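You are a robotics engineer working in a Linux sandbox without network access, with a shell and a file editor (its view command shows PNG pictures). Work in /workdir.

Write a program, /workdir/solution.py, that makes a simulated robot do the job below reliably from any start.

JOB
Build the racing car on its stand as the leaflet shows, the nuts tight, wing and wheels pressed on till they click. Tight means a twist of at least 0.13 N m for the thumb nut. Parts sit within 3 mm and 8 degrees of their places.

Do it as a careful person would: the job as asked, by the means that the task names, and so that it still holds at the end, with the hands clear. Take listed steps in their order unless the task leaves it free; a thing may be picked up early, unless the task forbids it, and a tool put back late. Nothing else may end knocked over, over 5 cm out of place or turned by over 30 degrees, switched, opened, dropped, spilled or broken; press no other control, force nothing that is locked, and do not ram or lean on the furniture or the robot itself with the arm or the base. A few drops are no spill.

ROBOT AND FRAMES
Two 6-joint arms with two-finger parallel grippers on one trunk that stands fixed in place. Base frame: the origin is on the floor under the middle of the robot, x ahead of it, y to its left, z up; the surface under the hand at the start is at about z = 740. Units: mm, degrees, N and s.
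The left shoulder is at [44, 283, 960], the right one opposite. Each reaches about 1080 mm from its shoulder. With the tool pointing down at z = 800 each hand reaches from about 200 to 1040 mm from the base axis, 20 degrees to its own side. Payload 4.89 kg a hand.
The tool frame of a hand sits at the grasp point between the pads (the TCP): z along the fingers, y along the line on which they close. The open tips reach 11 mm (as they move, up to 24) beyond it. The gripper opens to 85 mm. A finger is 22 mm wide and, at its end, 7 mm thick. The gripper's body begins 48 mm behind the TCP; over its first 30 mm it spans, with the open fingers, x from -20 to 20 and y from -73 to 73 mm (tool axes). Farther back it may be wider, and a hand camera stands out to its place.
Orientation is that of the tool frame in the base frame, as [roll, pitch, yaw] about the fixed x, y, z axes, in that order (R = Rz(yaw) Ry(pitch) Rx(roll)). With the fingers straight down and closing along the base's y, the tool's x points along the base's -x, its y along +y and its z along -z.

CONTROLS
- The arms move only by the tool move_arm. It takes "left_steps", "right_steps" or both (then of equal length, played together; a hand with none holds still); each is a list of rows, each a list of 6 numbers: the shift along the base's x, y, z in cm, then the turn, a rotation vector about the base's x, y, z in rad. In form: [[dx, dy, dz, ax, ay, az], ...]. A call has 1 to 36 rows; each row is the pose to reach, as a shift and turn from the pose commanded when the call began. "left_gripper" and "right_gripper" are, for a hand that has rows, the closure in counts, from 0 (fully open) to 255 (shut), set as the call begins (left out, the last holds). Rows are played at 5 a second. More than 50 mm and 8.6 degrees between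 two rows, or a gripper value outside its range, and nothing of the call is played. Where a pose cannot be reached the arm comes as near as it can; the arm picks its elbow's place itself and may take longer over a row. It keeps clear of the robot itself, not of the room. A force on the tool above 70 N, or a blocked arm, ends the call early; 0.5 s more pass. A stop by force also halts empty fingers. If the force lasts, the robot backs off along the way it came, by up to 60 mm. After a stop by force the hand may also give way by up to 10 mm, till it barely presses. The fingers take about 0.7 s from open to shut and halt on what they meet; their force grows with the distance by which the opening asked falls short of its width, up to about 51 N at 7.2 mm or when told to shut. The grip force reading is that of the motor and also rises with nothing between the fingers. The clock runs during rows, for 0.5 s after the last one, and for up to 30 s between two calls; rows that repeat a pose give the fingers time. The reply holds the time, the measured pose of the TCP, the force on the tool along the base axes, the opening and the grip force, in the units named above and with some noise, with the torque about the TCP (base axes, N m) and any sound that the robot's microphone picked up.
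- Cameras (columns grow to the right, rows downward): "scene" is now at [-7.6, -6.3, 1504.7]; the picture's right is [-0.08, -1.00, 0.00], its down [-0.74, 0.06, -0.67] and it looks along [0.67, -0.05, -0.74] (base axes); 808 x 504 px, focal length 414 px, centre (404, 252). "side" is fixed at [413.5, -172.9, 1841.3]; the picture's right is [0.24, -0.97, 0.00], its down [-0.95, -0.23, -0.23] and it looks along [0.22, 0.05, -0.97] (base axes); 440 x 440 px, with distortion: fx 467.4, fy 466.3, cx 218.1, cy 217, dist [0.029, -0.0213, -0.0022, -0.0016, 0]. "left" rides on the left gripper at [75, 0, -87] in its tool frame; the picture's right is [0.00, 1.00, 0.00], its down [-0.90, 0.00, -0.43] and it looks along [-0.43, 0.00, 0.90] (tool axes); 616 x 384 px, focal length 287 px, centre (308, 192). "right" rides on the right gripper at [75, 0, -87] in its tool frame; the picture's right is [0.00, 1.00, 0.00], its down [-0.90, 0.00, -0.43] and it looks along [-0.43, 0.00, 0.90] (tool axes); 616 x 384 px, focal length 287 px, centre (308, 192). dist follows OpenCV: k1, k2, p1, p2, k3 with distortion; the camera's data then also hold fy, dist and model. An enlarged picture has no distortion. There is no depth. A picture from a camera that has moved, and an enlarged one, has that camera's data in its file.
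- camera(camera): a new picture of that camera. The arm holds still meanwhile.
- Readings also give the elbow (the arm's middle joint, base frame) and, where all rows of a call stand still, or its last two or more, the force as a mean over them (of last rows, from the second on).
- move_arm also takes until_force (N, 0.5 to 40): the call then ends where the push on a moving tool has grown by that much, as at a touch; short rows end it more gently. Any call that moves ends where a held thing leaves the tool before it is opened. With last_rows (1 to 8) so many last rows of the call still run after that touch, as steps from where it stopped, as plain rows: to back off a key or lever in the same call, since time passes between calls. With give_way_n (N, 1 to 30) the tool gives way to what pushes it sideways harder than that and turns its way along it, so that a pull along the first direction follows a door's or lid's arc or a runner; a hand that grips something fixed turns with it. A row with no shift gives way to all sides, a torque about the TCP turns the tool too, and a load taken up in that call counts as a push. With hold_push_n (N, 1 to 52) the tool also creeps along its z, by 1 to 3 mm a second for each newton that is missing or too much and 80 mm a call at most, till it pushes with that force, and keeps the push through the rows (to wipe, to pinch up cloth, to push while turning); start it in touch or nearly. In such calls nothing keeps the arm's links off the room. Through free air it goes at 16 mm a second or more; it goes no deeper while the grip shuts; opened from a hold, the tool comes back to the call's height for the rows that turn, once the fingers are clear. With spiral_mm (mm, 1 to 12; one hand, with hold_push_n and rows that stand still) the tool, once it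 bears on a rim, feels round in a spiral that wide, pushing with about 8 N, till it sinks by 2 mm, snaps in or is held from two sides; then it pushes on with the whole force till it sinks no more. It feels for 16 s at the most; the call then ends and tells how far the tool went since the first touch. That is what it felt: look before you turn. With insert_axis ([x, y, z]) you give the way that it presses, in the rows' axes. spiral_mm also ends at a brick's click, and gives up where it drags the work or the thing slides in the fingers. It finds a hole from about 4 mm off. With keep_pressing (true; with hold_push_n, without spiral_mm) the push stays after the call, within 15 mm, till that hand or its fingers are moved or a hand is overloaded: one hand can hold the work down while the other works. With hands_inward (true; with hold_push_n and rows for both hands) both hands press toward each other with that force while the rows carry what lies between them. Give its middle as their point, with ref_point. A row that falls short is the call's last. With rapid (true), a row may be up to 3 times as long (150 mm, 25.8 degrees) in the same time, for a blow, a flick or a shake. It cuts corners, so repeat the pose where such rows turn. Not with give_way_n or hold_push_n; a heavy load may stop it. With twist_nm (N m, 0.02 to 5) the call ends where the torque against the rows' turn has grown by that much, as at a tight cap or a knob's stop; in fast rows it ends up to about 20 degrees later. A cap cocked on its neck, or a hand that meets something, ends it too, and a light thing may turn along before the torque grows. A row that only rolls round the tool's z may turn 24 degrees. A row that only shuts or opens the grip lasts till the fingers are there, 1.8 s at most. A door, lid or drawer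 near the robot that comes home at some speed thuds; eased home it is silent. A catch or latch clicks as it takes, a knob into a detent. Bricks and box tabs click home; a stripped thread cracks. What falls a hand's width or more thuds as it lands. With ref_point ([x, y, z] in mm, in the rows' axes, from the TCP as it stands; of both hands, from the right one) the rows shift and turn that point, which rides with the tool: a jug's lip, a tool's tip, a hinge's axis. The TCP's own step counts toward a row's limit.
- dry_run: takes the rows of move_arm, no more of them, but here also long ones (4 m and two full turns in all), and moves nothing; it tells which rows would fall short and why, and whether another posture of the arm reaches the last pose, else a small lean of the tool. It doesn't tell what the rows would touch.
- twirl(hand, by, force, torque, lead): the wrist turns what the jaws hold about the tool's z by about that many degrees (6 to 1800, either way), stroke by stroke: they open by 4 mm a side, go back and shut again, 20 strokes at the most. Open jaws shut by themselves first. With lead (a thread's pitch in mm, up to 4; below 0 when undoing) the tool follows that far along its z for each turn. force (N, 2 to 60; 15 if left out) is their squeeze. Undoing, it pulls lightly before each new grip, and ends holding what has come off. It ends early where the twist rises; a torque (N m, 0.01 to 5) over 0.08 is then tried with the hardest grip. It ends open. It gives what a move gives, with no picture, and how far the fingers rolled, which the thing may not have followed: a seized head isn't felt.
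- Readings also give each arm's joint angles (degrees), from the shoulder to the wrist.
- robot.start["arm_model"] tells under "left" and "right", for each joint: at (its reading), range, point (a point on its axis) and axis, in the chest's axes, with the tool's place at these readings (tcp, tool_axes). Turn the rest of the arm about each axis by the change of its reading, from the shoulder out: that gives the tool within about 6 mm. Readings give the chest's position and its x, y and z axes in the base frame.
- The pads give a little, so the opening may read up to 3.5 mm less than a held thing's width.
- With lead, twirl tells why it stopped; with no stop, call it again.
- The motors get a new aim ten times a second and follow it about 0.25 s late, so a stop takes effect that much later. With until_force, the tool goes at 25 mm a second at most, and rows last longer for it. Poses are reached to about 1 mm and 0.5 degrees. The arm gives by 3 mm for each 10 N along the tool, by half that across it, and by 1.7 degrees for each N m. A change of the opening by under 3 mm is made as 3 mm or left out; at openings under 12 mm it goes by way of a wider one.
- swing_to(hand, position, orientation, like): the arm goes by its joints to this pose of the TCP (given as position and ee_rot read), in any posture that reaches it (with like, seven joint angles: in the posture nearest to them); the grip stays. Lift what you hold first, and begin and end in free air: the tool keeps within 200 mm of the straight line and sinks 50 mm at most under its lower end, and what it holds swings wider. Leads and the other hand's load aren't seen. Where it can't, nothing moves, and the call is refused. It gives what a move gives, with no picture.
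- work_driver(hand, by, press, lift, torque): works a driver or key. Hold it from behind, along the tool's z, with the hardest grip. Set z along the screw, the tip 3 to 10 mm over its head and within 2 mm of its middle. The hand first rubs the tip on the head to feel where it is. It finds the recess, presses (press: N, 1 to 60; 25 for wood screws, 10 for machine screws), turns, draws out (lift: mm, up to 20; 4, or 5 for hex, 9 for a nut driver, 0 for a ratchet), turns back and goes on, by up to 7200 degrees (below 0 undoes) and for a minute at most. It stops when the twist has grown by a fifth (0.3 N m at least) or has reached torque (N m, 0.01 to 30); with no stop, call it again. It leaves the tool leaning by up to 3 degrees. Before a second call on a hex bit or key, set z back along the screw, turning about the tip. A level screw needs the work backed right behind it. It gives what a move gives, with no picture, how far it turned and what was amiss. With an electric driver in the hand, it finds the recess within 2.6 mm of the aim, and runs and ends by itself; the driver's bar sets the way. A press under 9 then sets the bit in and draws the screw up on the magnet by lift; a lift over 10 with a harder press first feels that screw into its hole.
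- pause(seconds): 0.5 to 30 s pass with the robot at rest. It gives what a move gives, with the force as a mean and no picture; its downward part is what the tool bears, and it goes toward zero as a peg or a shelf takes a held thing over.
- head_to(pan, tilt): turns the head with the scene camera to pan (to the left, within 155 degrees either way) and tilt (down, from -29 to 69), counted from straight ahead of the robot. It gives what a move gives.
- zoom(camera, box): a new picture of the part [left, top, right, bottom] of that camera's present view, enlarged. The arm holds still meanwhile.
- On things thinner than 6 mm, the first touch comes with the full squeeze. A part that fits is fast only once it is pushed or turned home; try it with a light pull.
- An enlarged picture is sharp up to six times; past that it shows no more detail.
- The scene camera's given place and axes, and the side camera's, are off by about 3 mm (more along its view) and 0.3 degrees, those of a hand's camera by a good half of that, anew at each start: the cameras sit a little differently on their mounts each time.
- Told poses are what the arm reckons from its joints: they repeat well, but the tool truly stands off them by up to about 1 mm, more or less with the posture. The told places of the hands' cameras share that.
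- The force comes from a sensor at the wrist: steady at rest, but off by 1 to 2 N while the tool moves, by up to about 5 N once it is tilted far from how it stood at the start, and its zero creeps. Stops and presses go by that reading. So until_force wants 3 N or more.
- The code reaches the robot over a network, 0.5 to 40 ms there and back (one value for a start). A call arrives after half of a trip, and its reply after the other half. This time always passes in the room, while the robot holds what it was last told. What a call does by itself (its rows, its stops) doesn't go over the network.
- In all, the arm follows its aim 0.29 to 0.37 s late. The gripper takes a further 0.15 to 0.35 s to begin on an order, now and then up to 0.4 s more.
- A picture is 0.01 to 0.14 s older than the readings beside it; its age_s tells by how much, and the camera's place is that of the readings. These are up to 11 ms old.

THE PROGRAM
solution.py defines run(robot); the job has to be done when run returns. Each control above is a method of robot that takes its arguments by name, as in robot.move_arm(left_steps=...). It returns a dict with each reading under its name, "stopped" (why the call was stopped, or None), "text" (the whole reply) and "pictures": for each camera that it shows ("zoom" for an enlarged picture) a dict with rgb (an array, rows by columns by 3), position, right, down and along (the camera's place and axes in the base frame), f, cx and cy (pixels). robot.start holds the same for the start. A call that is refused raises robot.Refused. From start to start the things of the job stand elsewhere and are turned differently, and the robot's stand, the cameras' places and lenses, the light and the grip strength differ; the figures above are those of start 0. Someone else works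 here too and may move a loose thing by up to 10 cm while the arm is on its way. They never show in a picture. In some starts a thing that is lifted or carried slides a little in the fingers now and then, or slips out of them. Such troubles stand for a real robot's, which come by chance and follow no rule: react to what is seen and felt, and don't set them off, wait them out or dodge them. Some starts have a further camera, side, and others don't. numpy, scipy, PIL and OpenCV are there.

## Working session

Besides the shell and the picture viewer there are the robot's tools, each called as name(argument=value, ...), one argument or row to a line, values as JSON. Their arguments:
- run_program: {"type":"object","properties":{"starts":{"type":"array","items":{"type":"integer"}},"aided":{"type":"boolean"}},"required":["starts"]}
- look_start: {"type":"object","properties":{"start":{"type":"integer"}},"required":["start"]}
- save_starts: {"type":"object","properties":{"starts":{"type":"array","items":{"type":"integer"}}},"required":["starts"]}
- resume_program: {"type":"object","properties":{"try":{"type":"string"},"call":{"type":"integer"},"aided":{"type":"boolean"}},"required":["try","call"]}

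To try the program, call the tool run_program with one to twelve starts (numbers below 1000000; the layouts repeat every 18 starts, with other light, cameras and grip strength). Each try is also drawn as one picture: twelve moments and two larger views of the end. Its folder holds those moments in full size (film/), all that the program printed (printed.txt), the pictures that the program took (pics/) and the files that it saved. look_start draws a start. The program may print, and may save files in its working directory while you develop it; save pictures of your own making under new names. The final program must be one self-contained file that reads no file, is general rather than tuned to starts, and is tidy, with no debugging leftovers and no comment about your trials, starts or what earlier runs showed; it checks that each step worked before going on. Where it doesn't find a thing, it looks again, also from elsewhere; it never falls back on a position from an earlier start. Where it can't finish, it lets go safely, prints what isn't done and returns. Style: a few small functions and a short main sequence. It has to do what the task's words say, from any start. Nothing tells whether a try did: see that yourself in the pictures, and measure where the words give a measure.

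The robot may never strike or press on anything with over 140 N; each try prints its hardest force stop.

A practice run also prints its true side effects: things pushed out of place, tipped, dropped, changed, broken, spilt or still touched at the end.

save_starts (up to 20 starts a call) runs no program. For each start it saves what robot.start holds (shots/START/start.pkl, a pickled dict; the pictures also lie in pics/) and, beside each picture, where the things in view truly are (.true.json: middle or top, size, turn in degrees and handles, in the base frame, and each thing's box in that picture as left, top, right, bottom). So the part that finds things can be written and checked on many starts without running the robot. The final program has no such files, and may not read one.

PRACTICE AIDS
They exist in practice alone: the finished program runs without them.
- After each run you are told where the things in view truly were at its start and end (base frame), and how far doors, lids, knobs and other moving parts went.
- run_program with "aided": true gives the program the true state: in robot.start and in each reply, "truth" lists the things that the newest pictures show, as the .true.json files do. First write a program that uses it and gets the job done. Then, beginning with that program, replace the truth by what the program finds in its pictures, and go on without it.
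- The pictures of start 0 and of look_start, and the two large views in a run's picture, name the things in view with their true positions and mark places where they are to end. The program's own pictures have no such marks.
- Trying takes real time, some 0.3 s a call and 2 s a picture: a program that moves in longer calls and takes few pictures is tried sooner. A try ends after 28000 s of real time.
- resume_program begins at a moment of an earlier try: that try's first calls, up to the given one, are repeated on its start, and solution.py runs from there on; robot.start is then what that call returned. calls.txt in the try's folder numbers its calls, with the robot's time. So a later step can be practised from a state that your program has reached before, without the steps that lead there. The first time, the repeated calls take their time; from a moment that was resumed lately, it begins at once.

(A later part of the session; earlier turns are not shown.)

run_program(
  starts=[135,136,137,138,139,140],
)

```text
start 135: the program ran to its end; ended at 465 s after 253 calls; force stops 0; side effects: rc wing is still touched; picture: runs/069_start135/film.png
truly, at the start (base frame, mm): car battery middle [634.0, 350.0, 751.0], turned -84.0 degrees; finned controller middle [666.0, -203.0, 751.0], turned 9.0 degrees; small receiver middle [722.0, -176.0, 749.0], turned -61.0 degrees; steering servo middle [559.0, -96.0, 757.0], turned 177.0 degrees; car motor middle [570.0, -3.0, 753.0], turned -84.0 degrees; battery strap middle [775.0, 267.0, 747.0], turned -154.0 degrees; front bumper middle [577.0, -286.0, 748.0], turned -22.0 degrees; aerial tube middle [699.0, -279.0, 808.0], turned -77.0 degrees; racing wheel middle [586.0, 262.0, 776.0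], turned -1.0 degrees; racing wheel middle [586.0, 194.0, 776.0], turned 180.0 degrees; racing wheel middle [670.0, 261.0, 776.0], turned -1.0 degrees; racing wheel middle [670.0, 193.0, 776.0], turned 180.0 degrees; thumb nut middle [649.0, -76.0, 746.0], turned -154.0 degrees; thumb nut middle [845.0, -260.0, 746.0], turned -74.0 degrees; rear wing middle [767.0, -83.0, 750.0], turned -24.0 degrees; wheel board middle [627.0, 228.0, 746.0], turned -91.0 degrees
truly, at the end (base frame, mm): car battery middle [634.0, 350.0, 751.0], turned -84.0 degrees; finned controller middle [666.0, -203.0, 751.0], turned 9.0 degrees; small receiver middle [722.0, -176.0, 749.0], turned -61.0 degrees; steering servo middle [559.0, -96.0, 757.0], turned 177.0 degrees; car motor middle [570.0, -3.0, 753.0], turned -84.0 degrees; battery strap middle [775.0, 267.0, 747.0], turned -154.0 degrees; front bumper middle [577.0, -286.0, 748.0], turned -22.0 degrees; aerial tube middle [699.0, -279.0, 808.0], turned -77.0 degrees; racing wheel middle [586.0, 262.0, 776.0], turned -1.0 degrees; racing wheel middle [586.0, 194.0, 776.0], turned 180.0 degrees; racing wheel middle [670.0, 261.0, 776.0], turned -1.0 degrees; racing wheel middle [670.0, 193.0, 776.0], turned 180.0 degrees; thumb nut middle [649.0, -76.0, 746.0], turned -154.0 degrees; thumb nut middle [845.0, -260.0, 746.0], turned -74.0 degrees; rear wing middle [370.0, -52.0, 760.0], turned 90.0 degrees; car chassis middle [478.0, -54.0, 771.0], turned 0.0 degrees
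truly, parts that move: brown mailer right front ear turns from 90 (shut) to 0 (open) degrees: -0 at the start, -0 to -0 on the way, -0 at the end
Setback: the right arm met something.
Setback: the right arm met something.
Setback: the right arm met something.
Setback: the right arm met something.
Setback: the right arm met something.
Setback: the right arm met something.
Setback: the right arm met something.
Setback: the right arm met something.
Stopped because the right arm met something. Not done: controller, receiver, servo, motor, battery, strap, thumb nut, thumb nut, aerial, wing, bumper, wheel, wheel, wheel, wheel.
Setback: the right arm met something.
Setback: the right arm met something.
Setback: the right arm met something.
Setback: the right arm met something.
Setback: the right arm met something.
Setback: the right arm met something.
Setback: the right arm met something.
Setback: the right arm met something.

start 136: the program ran to its end; ended at 1534 s after 738 calls; force stops 0; side effects: none; picture: runs/069_start136/film.png
truly, at the start (base frame, mm): car battery middle [722.0, 264.0, 751.0], turned 32.0 degrees; finned controller middle [575.0, -14.0, 751.0], turned -16.0 degrees; small receiver middle [668.0, 42.0, 749.0], turned 17.0 degrees; steering servo middle [573.0, -138.0, 757.0], turned -71.0 degrees; car motor middle [520.0, -349.0, 753.0], turned -73.0 degrees; battery strap middle [722.0, 117.0, 747.0], turned -59.0 degrees; front bumper middle [916.0, -204.0, 748.0], turned -5.0 degrees; aerial tube middle [646.0, -219.0, 808.0], turned -84.0 degrees; racing wheel middle [488.0, 197.0, 776.0], turned -28.0 degrees; racing wheel middle [456.0, 137.0, 776.0], turned 152.0 degrees; racing wheel middle [562.0, 158.0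, 776.0], turned -28.0 degrees; racing wheel middle [530.0, 98.0, 776.0], turned 152.0 degrees; thumb nut middle [610.0, -305.0, 746.0], turned -22.0 degrees; rear wing middle [768.0, -182.0, 750.0], turned -111.0 degrees; propeller duct middle [595.0, -442.0, 754.0], turned -90.0 degrees; aerial block middle [646.0, -219.0, 751.0], turned -84.0 degrees
truly, at the end (base frame, mm): car battery middle [652.0, -16.0, 794.0], turned 90.0 degrees; finned controller middle [695.0, -65.0, 794.0], turned -90.0 degrees; small receiver middle [655.0, -65.0, 792.0], turned -90.0 degrees; steering servo middle [608.0, -65.0, 800.0], turned -90.0 degrees; car motor middle [737.0, -40.0, 799.0], turned -90.0 degrees; battery strap middle [653.0, -16.0, 812.0], turned -90.0 degrees; front bumper middle [539.0, -40.0, 791.0], turned 90.0 degrees; aerial tube middle [736.0, -76.0, 843.0], turned -68.0 degrees; racing wheel middle [767.0, 30.0, 796.0], turned 1.0 degrees; racing wheel middle [567.0, -109.0, 796.0], turned -180.0 degrees; racing wheel middle [567.0, 29.0, 796.0], turned 179.0 degrees; racing wheel middle [767.0, -108.0, 796.0], turned -180.0 degrees; thumb nut middle [594.0, -16.0, 815.0], turned 44.0 degrees; thumb nut middle [712.0, -15.0, 815.0], turned -14.0 degrees; rear wing middle [797.0, -39.0, 840.0], turned -90.0 degrees; brown mailer right front ear middle [498.0, 599.0, 741.0], turned to -0.0 degrees (shut 90.0, open 0.0)
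truly, parts that move: brown mailer right front ear turns from 90 (shut) to 0 (open) degrees: -0 at the start, -0 to -0 on the way, -0 at the end; brown mailer right inner wall turns from 90 (shut) to 0 (open) degrees: -0 at the start, -0 to -0 on the way, -0 at the end
Setback: the chassis slipped out of the fingers.
The car is built.

start 137: the program ran to its end; ended at 1402 s after 670 calls; force stops 0; side effects: none; picture: runs/069_start137/film.png
truly, at the start (base frame, mm): car battery middle [835.0, 137.0, 751.0], turned 6.0 degrees; finned controller middle [830.0, 18.0, 751.0], turned 75.0 degrees; small receiver middle [742.0, -185.0, 749.0], turned -49.0 degrees; steering servo middle [604.0, -342.0, 757.0], turned -2.0 degrees; car motor middle [771.0, 25.0, 753.0], turned 87.0 degrees; battery strap middle [977.0, 178.0, 747.0], turned -92.0 degrees; front bumper middle [734.0, -273.0, 748.0], turned -110.0 degrees; aerial tube middle [768.0, -394.0, 808.0], turned -62.0 degrees; racing wheel middle [542.0, 94.0, 776.0], turned -4.0 degrees; racing wheel middle [537.0, 27.0, 776.0], turned 176.0 degrees; racing wheel middle [626.0, 88.0, 776.0], turned -4.0 degrees; racing wheel middle [621.0, 20.0, 776.0], turned 176.0 degrees; thumb nut middle [594.0, -195.0, 746.0], turned 29.0 degrees; thumb nut middle [832.0, -102.0, 746.0], turned 0.0 degrees; rear wing middle [833.0, -289.0, 750.0], turned -87.0 degrees; wheel board middle [580.0, 57.0, 746.0], turned -94.0 degrees
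truly, at the end (base frame, mm): car battery middle [704.0, -66.0, 794.0], turned 90.0 degrees; finned controller middle [746.0, -114.0, 794.0], turned 91.0 degrees; small receiver middle [706.0, -114.0, 792.0], turned -89.0 degrees; steering servo middle [659.0, -115.0, 800.0], turned -89.0 degrees; car motor middle [787.0, -89.0, 798.0], turned 90.0 degrees; battery strap middle [703.0, -66.0, 812.0], turned -90.0 degrees; front bumper middle [590.0, -91.0, 791.0], turned -90.0 degrees; aerial tube middle [787.0, -126.0, 843.0], turned -40.0 degrees; racing wheel middle [817.0, -20.0, 796.0], turned 1.0 degrees; racing wheel middle [618.0, -160.0, 796.0], turned 1.0 degrees; racing wheel middle [617.0, -22.0, 796.0], turned 1.0 degrees; racing wheel middle [818.0, -158.0, 796.0], turned -180.0 degrees; thumb nut middle [762.0, -65.0, 815.0], turned 23.0 degrees; thumb nut middle [644.0, -66.0, 815.0], turned 9.0 degrees; rear wing middle [847.0, -89.0, 840.0], turned -89.0 degrees; brown mailer right front ear middle [548.0, 549.0, 741.0], turned to -0.0 degrees (shut 90.0, open 0.0)
truly, parts that move: brown mailer right front ear turns from 90 (shut) to 0 (open) degrees: -0 at the start, -0 to -0 on the way, -0 at the end; brown mailer front wall turns from 90 (shut) to 0 (open) degrees: 0 at the start, 0 to 0 on the way, 0 at the end
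The car is built.

start 138: the program ran to its end; ended at 2496 s after 992 calls; force stops 0; side effects: none; picture: runs/069_start138/film.png
truly, at the start (base frame, mm): car battery middle [809.0, 336.0, 751.0], turned -91.0 degrees; finned controller middle [466.0, -60.0, 751.0], turned 9.0 degrees; small receiver middle [902.0, -7.0, 749.0], turned -132.0 degrees; steering servo middle [580.0, 55.0, 757.0], turned 44.0 degrees; car motor middle [770.0, 216.0, 753.0], turned -31.0 degrees; battery strap middle [869.0, 234.0, 747.0], turned 45.0 degrees; front bumper middle [830.0, -31.0, 748.0], turned -120.0 degrees; aerial tube middle [867.0, -169.0, 808.0], turned -125.0 degrees; racing wheel middle [548.0, 215.0, 776.0], turned 16.0 degrees; racing wheel middle [566.0, 150.0, 776.0], turned -164.0 degrees; racing wheel middle [629.0, 238.0, 776.0], turned 16.0 degrees; racing wheel middle [647.0, 172.0, 776.0], turned -164.0 degrees; thumb nut middle [551.0, -99.0, 746.0], turned 41.0 degrees; thumb nut middle [522.0, -177.0, 746.0], turned 91.0 degrees; rear wing middle [698.0, -48.0, 750.0], turned 160.0 degrees; car chassis middle [764.0, 60.0, 811.0], turned -90.0 degrees
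truly, at the end (base frame, mm): car battery middle [753.0, 84.0, 794.0], turned -91.0 degrees; finned controller middle [795.0, 34.0, 794.0], turned -91.0 degrees; small receiver middle [755.0, 35.0, 792.0], turned -91.0 degrees; steering servo middle [708.0, 36.0, 800.0], turned -91.0 degrees; car motor middle [837.0, 59.0, 797.0], turned -91.0 degrees; battery strap middle [754.0, 84.0, 812.0], turned 89.0 degrees; front bumper middle [639.0, 62.0, 791.0], turned 88.0 degrees; aerial tube middle [835.0, 22.0, 843.0], turned -126.0 degrees; racing wheel middle [186.0, 62.0, 58.0], turned 59.0 degrees; racing wheel middle [866.0, -10.0, 796.0], turned -1.0 degrees; racing wheel middle [868.0, 127.0, 796.0], turned -1.0 degrees; racing wheel middle [666.0, -7.0, 796.0], turned -1.0 degrees; thumb nut middle [694.0, 85.0, 815.0], turned 45.0 degrees; thumb nut middle [812.0, 83.0, 815.0], turned 107.0 degrees; rear wing middle [897.0, 58.0, 840.0], turned -91.0 degrees; brown mailer right front ear middle [598.0, 699.0, 741.0], turned to -0.0 degrees (shut 90.0, open 0.0)
truly, parts that move: brown mailer right front ear turns from 90 (shut) to 0 (open) degrees: -0 at the start, -0 to -0 on the way, -0 at the end; brown mailer right inner wall turns from 90 (shut) to 0 (open) degrees: -0 at the start, -0 to -0 on the way, -0 at the end
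Setback: the wheel slipped out of the fingers.
Stopped because the wheel cannot be found. Not done: wheel.

start 139: the program ran to its end; ended at 1357 s after 608 calls; force stops 0; side effects: none; picture: runs/069_start139/film.png
truly, at the start (base frame, mm): car battery middle [431.0, 99.0, 751.0], turned 56.0 degrees; finned controller middle [536.0, 23.0, 751.0], turned -180.0 degrees; small receiver middle [542.0, -218.0, 749.0], turned 26.0 degrees; steering servo middle [509.0, -95.0, 757.0], turned 92.0 degrees; car motor middle [427.0, -208.0, 753.0], turned 147.0 degrees; battery strap middle [729.0, 260.0, 747.0], turned -112.0 degrees; front bumper middle [619.0, -136.0, 748.0], turned 36.0 degrees; aerial tube middle [710.0, -167.0, 808.0], turned -79.0 degrees; racing wheel middle [516.0, 355.0, 776.0], turned -1.0 degrees; racing wheel middle [515.0, 287.0, 776.0], turned 180.0 degrees; racing wheel middle [600.0, 354.0, 776.0], turned -1.0 degrees; racing wheel middle [599.0, 286.0, 776.0], turned 180.0 degrees; thumb nut middle [611.0, -39.0, 746.0], turned 60.0 degrees; thumb nut middle [679.0, -61.0, 746.0], turned -32.0 degrees; rear wing middle [798.0, -210.0, 750.0], turned -122.0 degrees; propeller duct middle [595.0, -342.0, 754.0], turned -90.0 degrees
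truly, at the end (base frame, mm): car battery middle [654.0, 84.0, 794.0], turned 91.0 degrees; finned controller middle [697.0, 36.0, 794.0], turned 91.0 degrees; small receiver middle [657.0, 35.0, 792.0], turned -89.0 degrees; steering servo middle [610.0, 34.0, 800.0], turned -89.0 degrees; car motor middle [738.0, 61.0, 798.0], turned 91.0 degrees; battery strap middle [654.0, 84.0, 812.0], turned -89.0 degrees; front bumper middle [540.0, 58.0, 791.0], turned 91.0 degrees; aerial tube middle [738.0, 24.0, 843.0], turned -65.0 degrees; racing wheel middle [767.0, 130.0, 796.0], turned 177.0 degrees; racing wheel middle [567.0, 128.0, 796.0], turned -179.0 degrees; racing wheel middle [569.0, -10.0, 796.0], turned -179.0 degrees; racing wheel middle [769.0, -7.0, 796.0], turned -179.0 degrees; thumb nut middle [595.0, 83.0, 815.0], turned 46.0 degrees; thumb nut middle [713.0, 85.0, 815.0], turned -27.0 degrees; rear wing middle [798.0, 62.0, 840.0], turned -89.0 degrees; propeller duct middle [595.0, -458.0, 754.0], turned -90.0 degrees
Setback: the fingers missed the thumb nut.
Setback: the wheel slipped out of the fingers.
The car is built.

start 140: the program ran to its end; ended at 1409 s after 684 calls; force stops 0; side effects: none; picture: runs/069_start140/film.png
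truly, at the start (base frame, mm): car battery middle [431.0, 100.0, 751.0], turned 78.0 degrees; finned controller middle [670.0, -143.0, 751.0], turned 67.0 degrees; small receiver middle [717.0, -286.0, 749.0], turned -79.0 degrees; steering servo middle [830.0, -146.0, 757.0], turned -137.0 degrees; car motor middle [491.0, -78.0, 753.0], turned 100.0 degrees; battery strap middle [805.0, 114.0, 747.0], turned 89.0 degrees; front bumper middle [559.0, 35.0, 748.0], turned -163.0 degrees; aerial tube middle [791.0, -332.0, 808.0], turned -63.0 degrees; racing wheel middle [710.0, 249.0, 776.0], turned 8.0 degrees; racing wheel middle [719.0, 182.0, 776.0], turned -172.0 degrees; racing wheel middle [793.0, 260.0, 776.0], turned 8.0 degrees; racing wheel middle [802.0, 193.0, 776.0], turned -172.0 degrees; thumb nut middle [622.0, -111.0, 746.0], turned 124.0 degrees; thumb nut middle [666.0, -246.0, 746.0], turned 36.0 degrees; rear wing middle [955.0, -340.0, 750.0], turned 66.0 degrees; mended receiver middle [690.0, 416.0, 752.0], turned -86.0 degrees
truly, at the end (base frame, mm): car battery middle [704.0, -16.0, 794.0], turned 91.0 degrees; finned controller middle [746.0, -64.0, 794.0], turned 91.0 degrees; small receiver middle [707.0, -65.0, 792.0], turned -89.0 degrees; steering servo middle [659.0, -66.0, 800.0], turned -89.0 degrees; car motor middle [788.0, -39.0, 798.0], turned 91.0 degrees; battery strap middle [704.0, -16.0, 812.0], turned 91.0 degrees; front bumper middle [590.0, -42.0, 791.0], turned 90.0 degrees; aerial tube middle [788.0, -76.0, 843.0], turned -45.0 degrees; racing wheel middle [617.0, 28.0, 796.0], turned 1.0 degrees; racing wheel middle [819.0, -107.0, 796.0], turned -179.0 degrees; racing wheel middle [817.0, 31.0, 796.0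], turned 1.0 degrees; racing wheel middle [619.0, -110.0, 796.0], turned -179.0 degrees; thumb nut middle [763.0, -15.0, 815.0], turned 48.0 degrees; thumb nut middle [645.0, -17.0, 815.0], turned 54.0 degrees; rear wing middle [848.0, -38.0, 840.0], turned -89.0 degrees; brown mailer right front ear middle [548.0, 599.0, 741.0], turned to -0.0 degrees (shut 90.0, open 0.0)
truly, parts that move: brown mailer right front ear turns from 90 (shut) to 0 (open) degrees: -0 at the start, -0 to -0 on the way, -0 at the end
The car is built.
```

```bash
cd /workdir; ls runs/069_start135 runs/069_start135/film; ls runs/069_start135/pics | grep -v json | tr '\n' ' '; sed -n '100,255p' runs/069_start135/calls.txt | awk '{printf "%s:%s%s ", $1,int($2),substr($4,1,2)}'
```

```text
runs/069_start135:
calls.txt
film
film.png
pics
printed.txt
solution.py

runs/069_start135/film:
00_0s.png
01_17s.png
02_51s.png
03_102s.png
04_130s.png
05_170s.png
06_225s.png
07_275s.png
08_321s.png
09_366s.png
10_422s.png
11_465s.png
000_left.png 000_right.png 000_scene.png 000_side.png 004_scene.png 008_left.png 012_zoom.png 015_zoom.png 019_zoom.png 021_left.png 026_right.png 030_zoom.png 033_zoom.png 037_zoom.png 039_right.png 042_zoom.png 043_zoom.png 044_zoom.png 045_zoom.png 049_zoom.png 052_zoom.png 056_zoom.png 060_zoom.png 063_zoom.png 067_zoom.png 070_zoom.png 074_zoom.png 077_zoom.png 081_zoom.png 084_zoom.png 088_zoom.png 093_zoom.png 096_zoom.png 100_zoom.png 103_zoom.png 107_zoom.png 112_right.png 117_left.png 122_right.png 126_left.png 130_zoom.png 133_zoom.png 135_scene.png 139_zoom.png 147_left.png 154_zoom.png 155_zoom.png 156_zoom.png 157_zoom.png 161_zoom.png 164_zoom.png 169_zoom.png 172_zoom.png 176_zoom.png 178_scene.png 182_zoom.png 190_right.png 193_scene.png 196_right.png 199_scene.png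 202_right.png 205_scene.png 208_right.png 211_scene.png 214_right.png 217_scene.png 220_right.png 223_scene.png 226_right.png 229_scene.png 232_right.png 235_scene.png 238_right.png 241_scene.png 244_right.png 247_scene.png 250_right.png 253_scene.png 256_right.png 259_scene.png 262_right.png 265_scene.png 268_right.png 271_scene.png 274_right.png 277_scene.png 280_right.png 100:178pa 101:178ca 102:182mo 103:185mo 104:186pa 105:186ca 106:190mo 107:191pa 108:191zo 109:194mo 110:195pa 111:196zo 112:199mo 113:200ca 114:202mo 115:206mo 116:207pa 117:207zo 118:209mo 119:212mo 120:214mo 121:216mo 122:220mo 123:221pa 124:221ca 125:222mo 126:225mo 127:227mo 128:228mo 129:233mo 130:233zo 131:233zo 132:233zo 133:233zo 134:239mo 135:240pa 136:240zo 137:244mo 138:245pa 139:245zo 140:251mo 141:253mo 142:254pa 143:254zo 144:259mo 145:260pa 146:260zo 147:267mo 148:268pa 149:268zo 150:274mo 151:274ca 152:277mo 153:281mo 154:282pa 155:282zo 156:283mo 157:287mo 158:289mo 159:291mo 160:295mo 161:296pa 162:296ca 163:297mo 164:298mo 165:298ca 166:306mo 167:307pa 168:307ca 169:308mo 170:310mo 171:310ca 172:317mo 173:318pa 174:318ca 175:319mo 176:321mo 177:321ca 178:328mo 179:329pa 180:329ca 181:330mo 182:332mo 183:332ca 184:339mo 185:340pa 186:340ca 187:341mo 188:343mo 189:343ca 190:350mo 191:351pa 192:351ca 193:353mo 194:354mo 195:354ca 196:361mo 197:362pa 198:362ca 199:364mo 200:365mo 201:365ca 202:372mo 203:373pa 204:374ca 205:375mo 206:376mo 207:376ca 208:384mo 209:385pa 210:385ca 211:386mo 212:388mo 213:388ca 214:395mo 215:396pa 216:396ca 217:398mo 218:399mo 219:399ca 220:406mo 221:407pa 222:407ca 223:409mo 224:410mo 225:410ca 226:417mo 227:418pa 228:418ca 229:420mo 230:421mo 231:421ca 232:429mo 233:430pa 234:430ca 235:431mo 236:432mo 237:432ca 238:440mo 239:441pa 240:441ca 241:442mo 242:444mo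 243:444ca 244:451mo 245:452pa 246:452ca 247:453mo 248:455mo 249:455ca 250:462mo 251:463pa 252:463ca 253:465mo 
```

View /workdir/runs/069_start135/film.png

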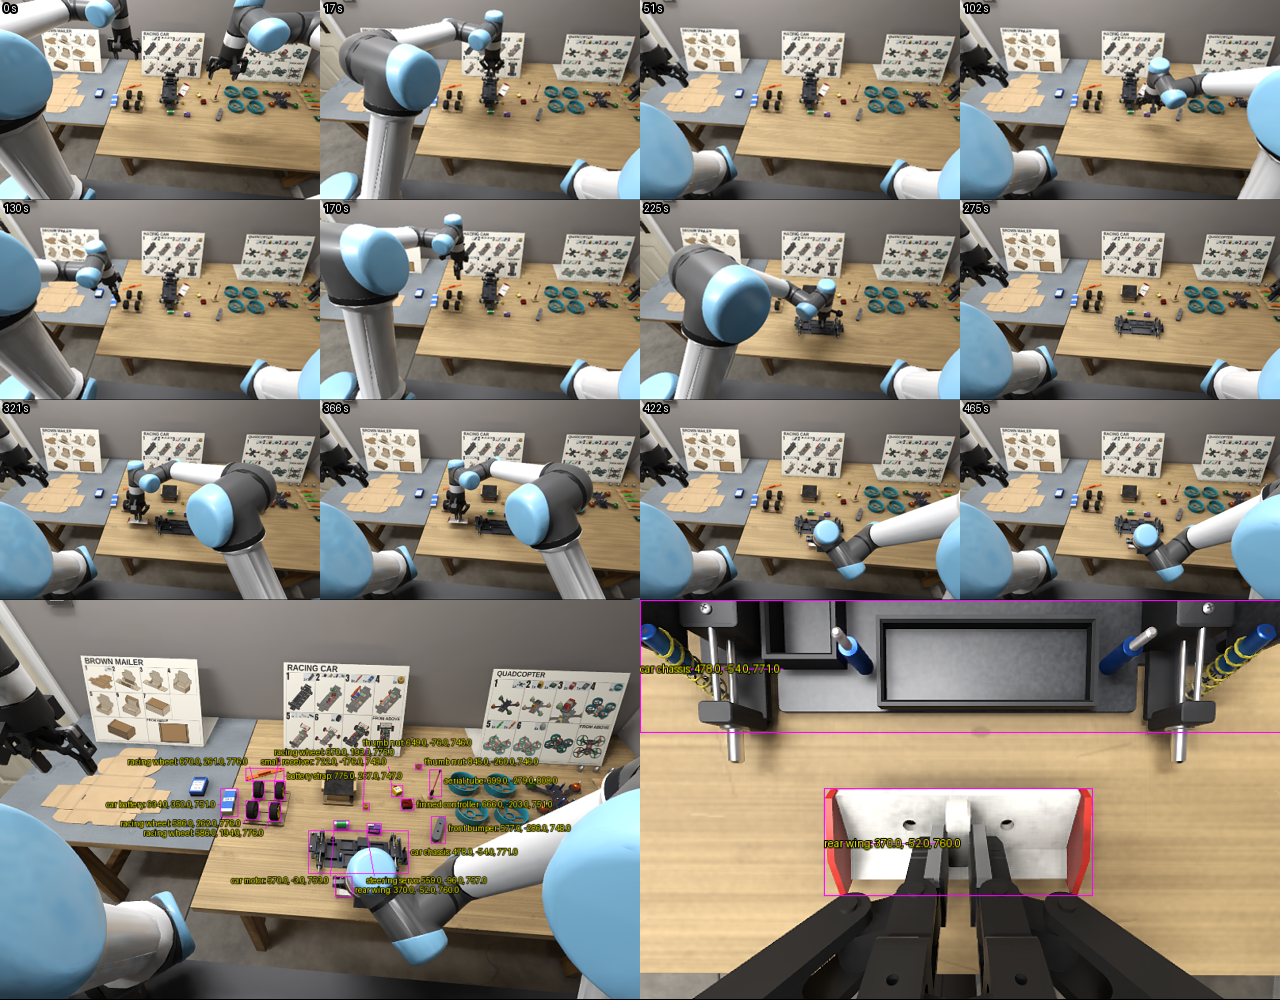

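```bash
cd /workdir && wc -l src/* && ls runs | tail -12
```

```text
   176 src/a_geometry.py
   114 src/b_models.py
   325 src/c_vision.py
   181 src/d_motion.py
   133 src/e_parts.py
   329 src/f_bench.py
   261 src/g_finding.py
   469 src/h_steps.py
  1988 total
068_start130
068_start131
068_start132
068_start133
068_start134
068_start143
069_start135
069_start136
069_start137
069_start138
069_start139
069_start140
```

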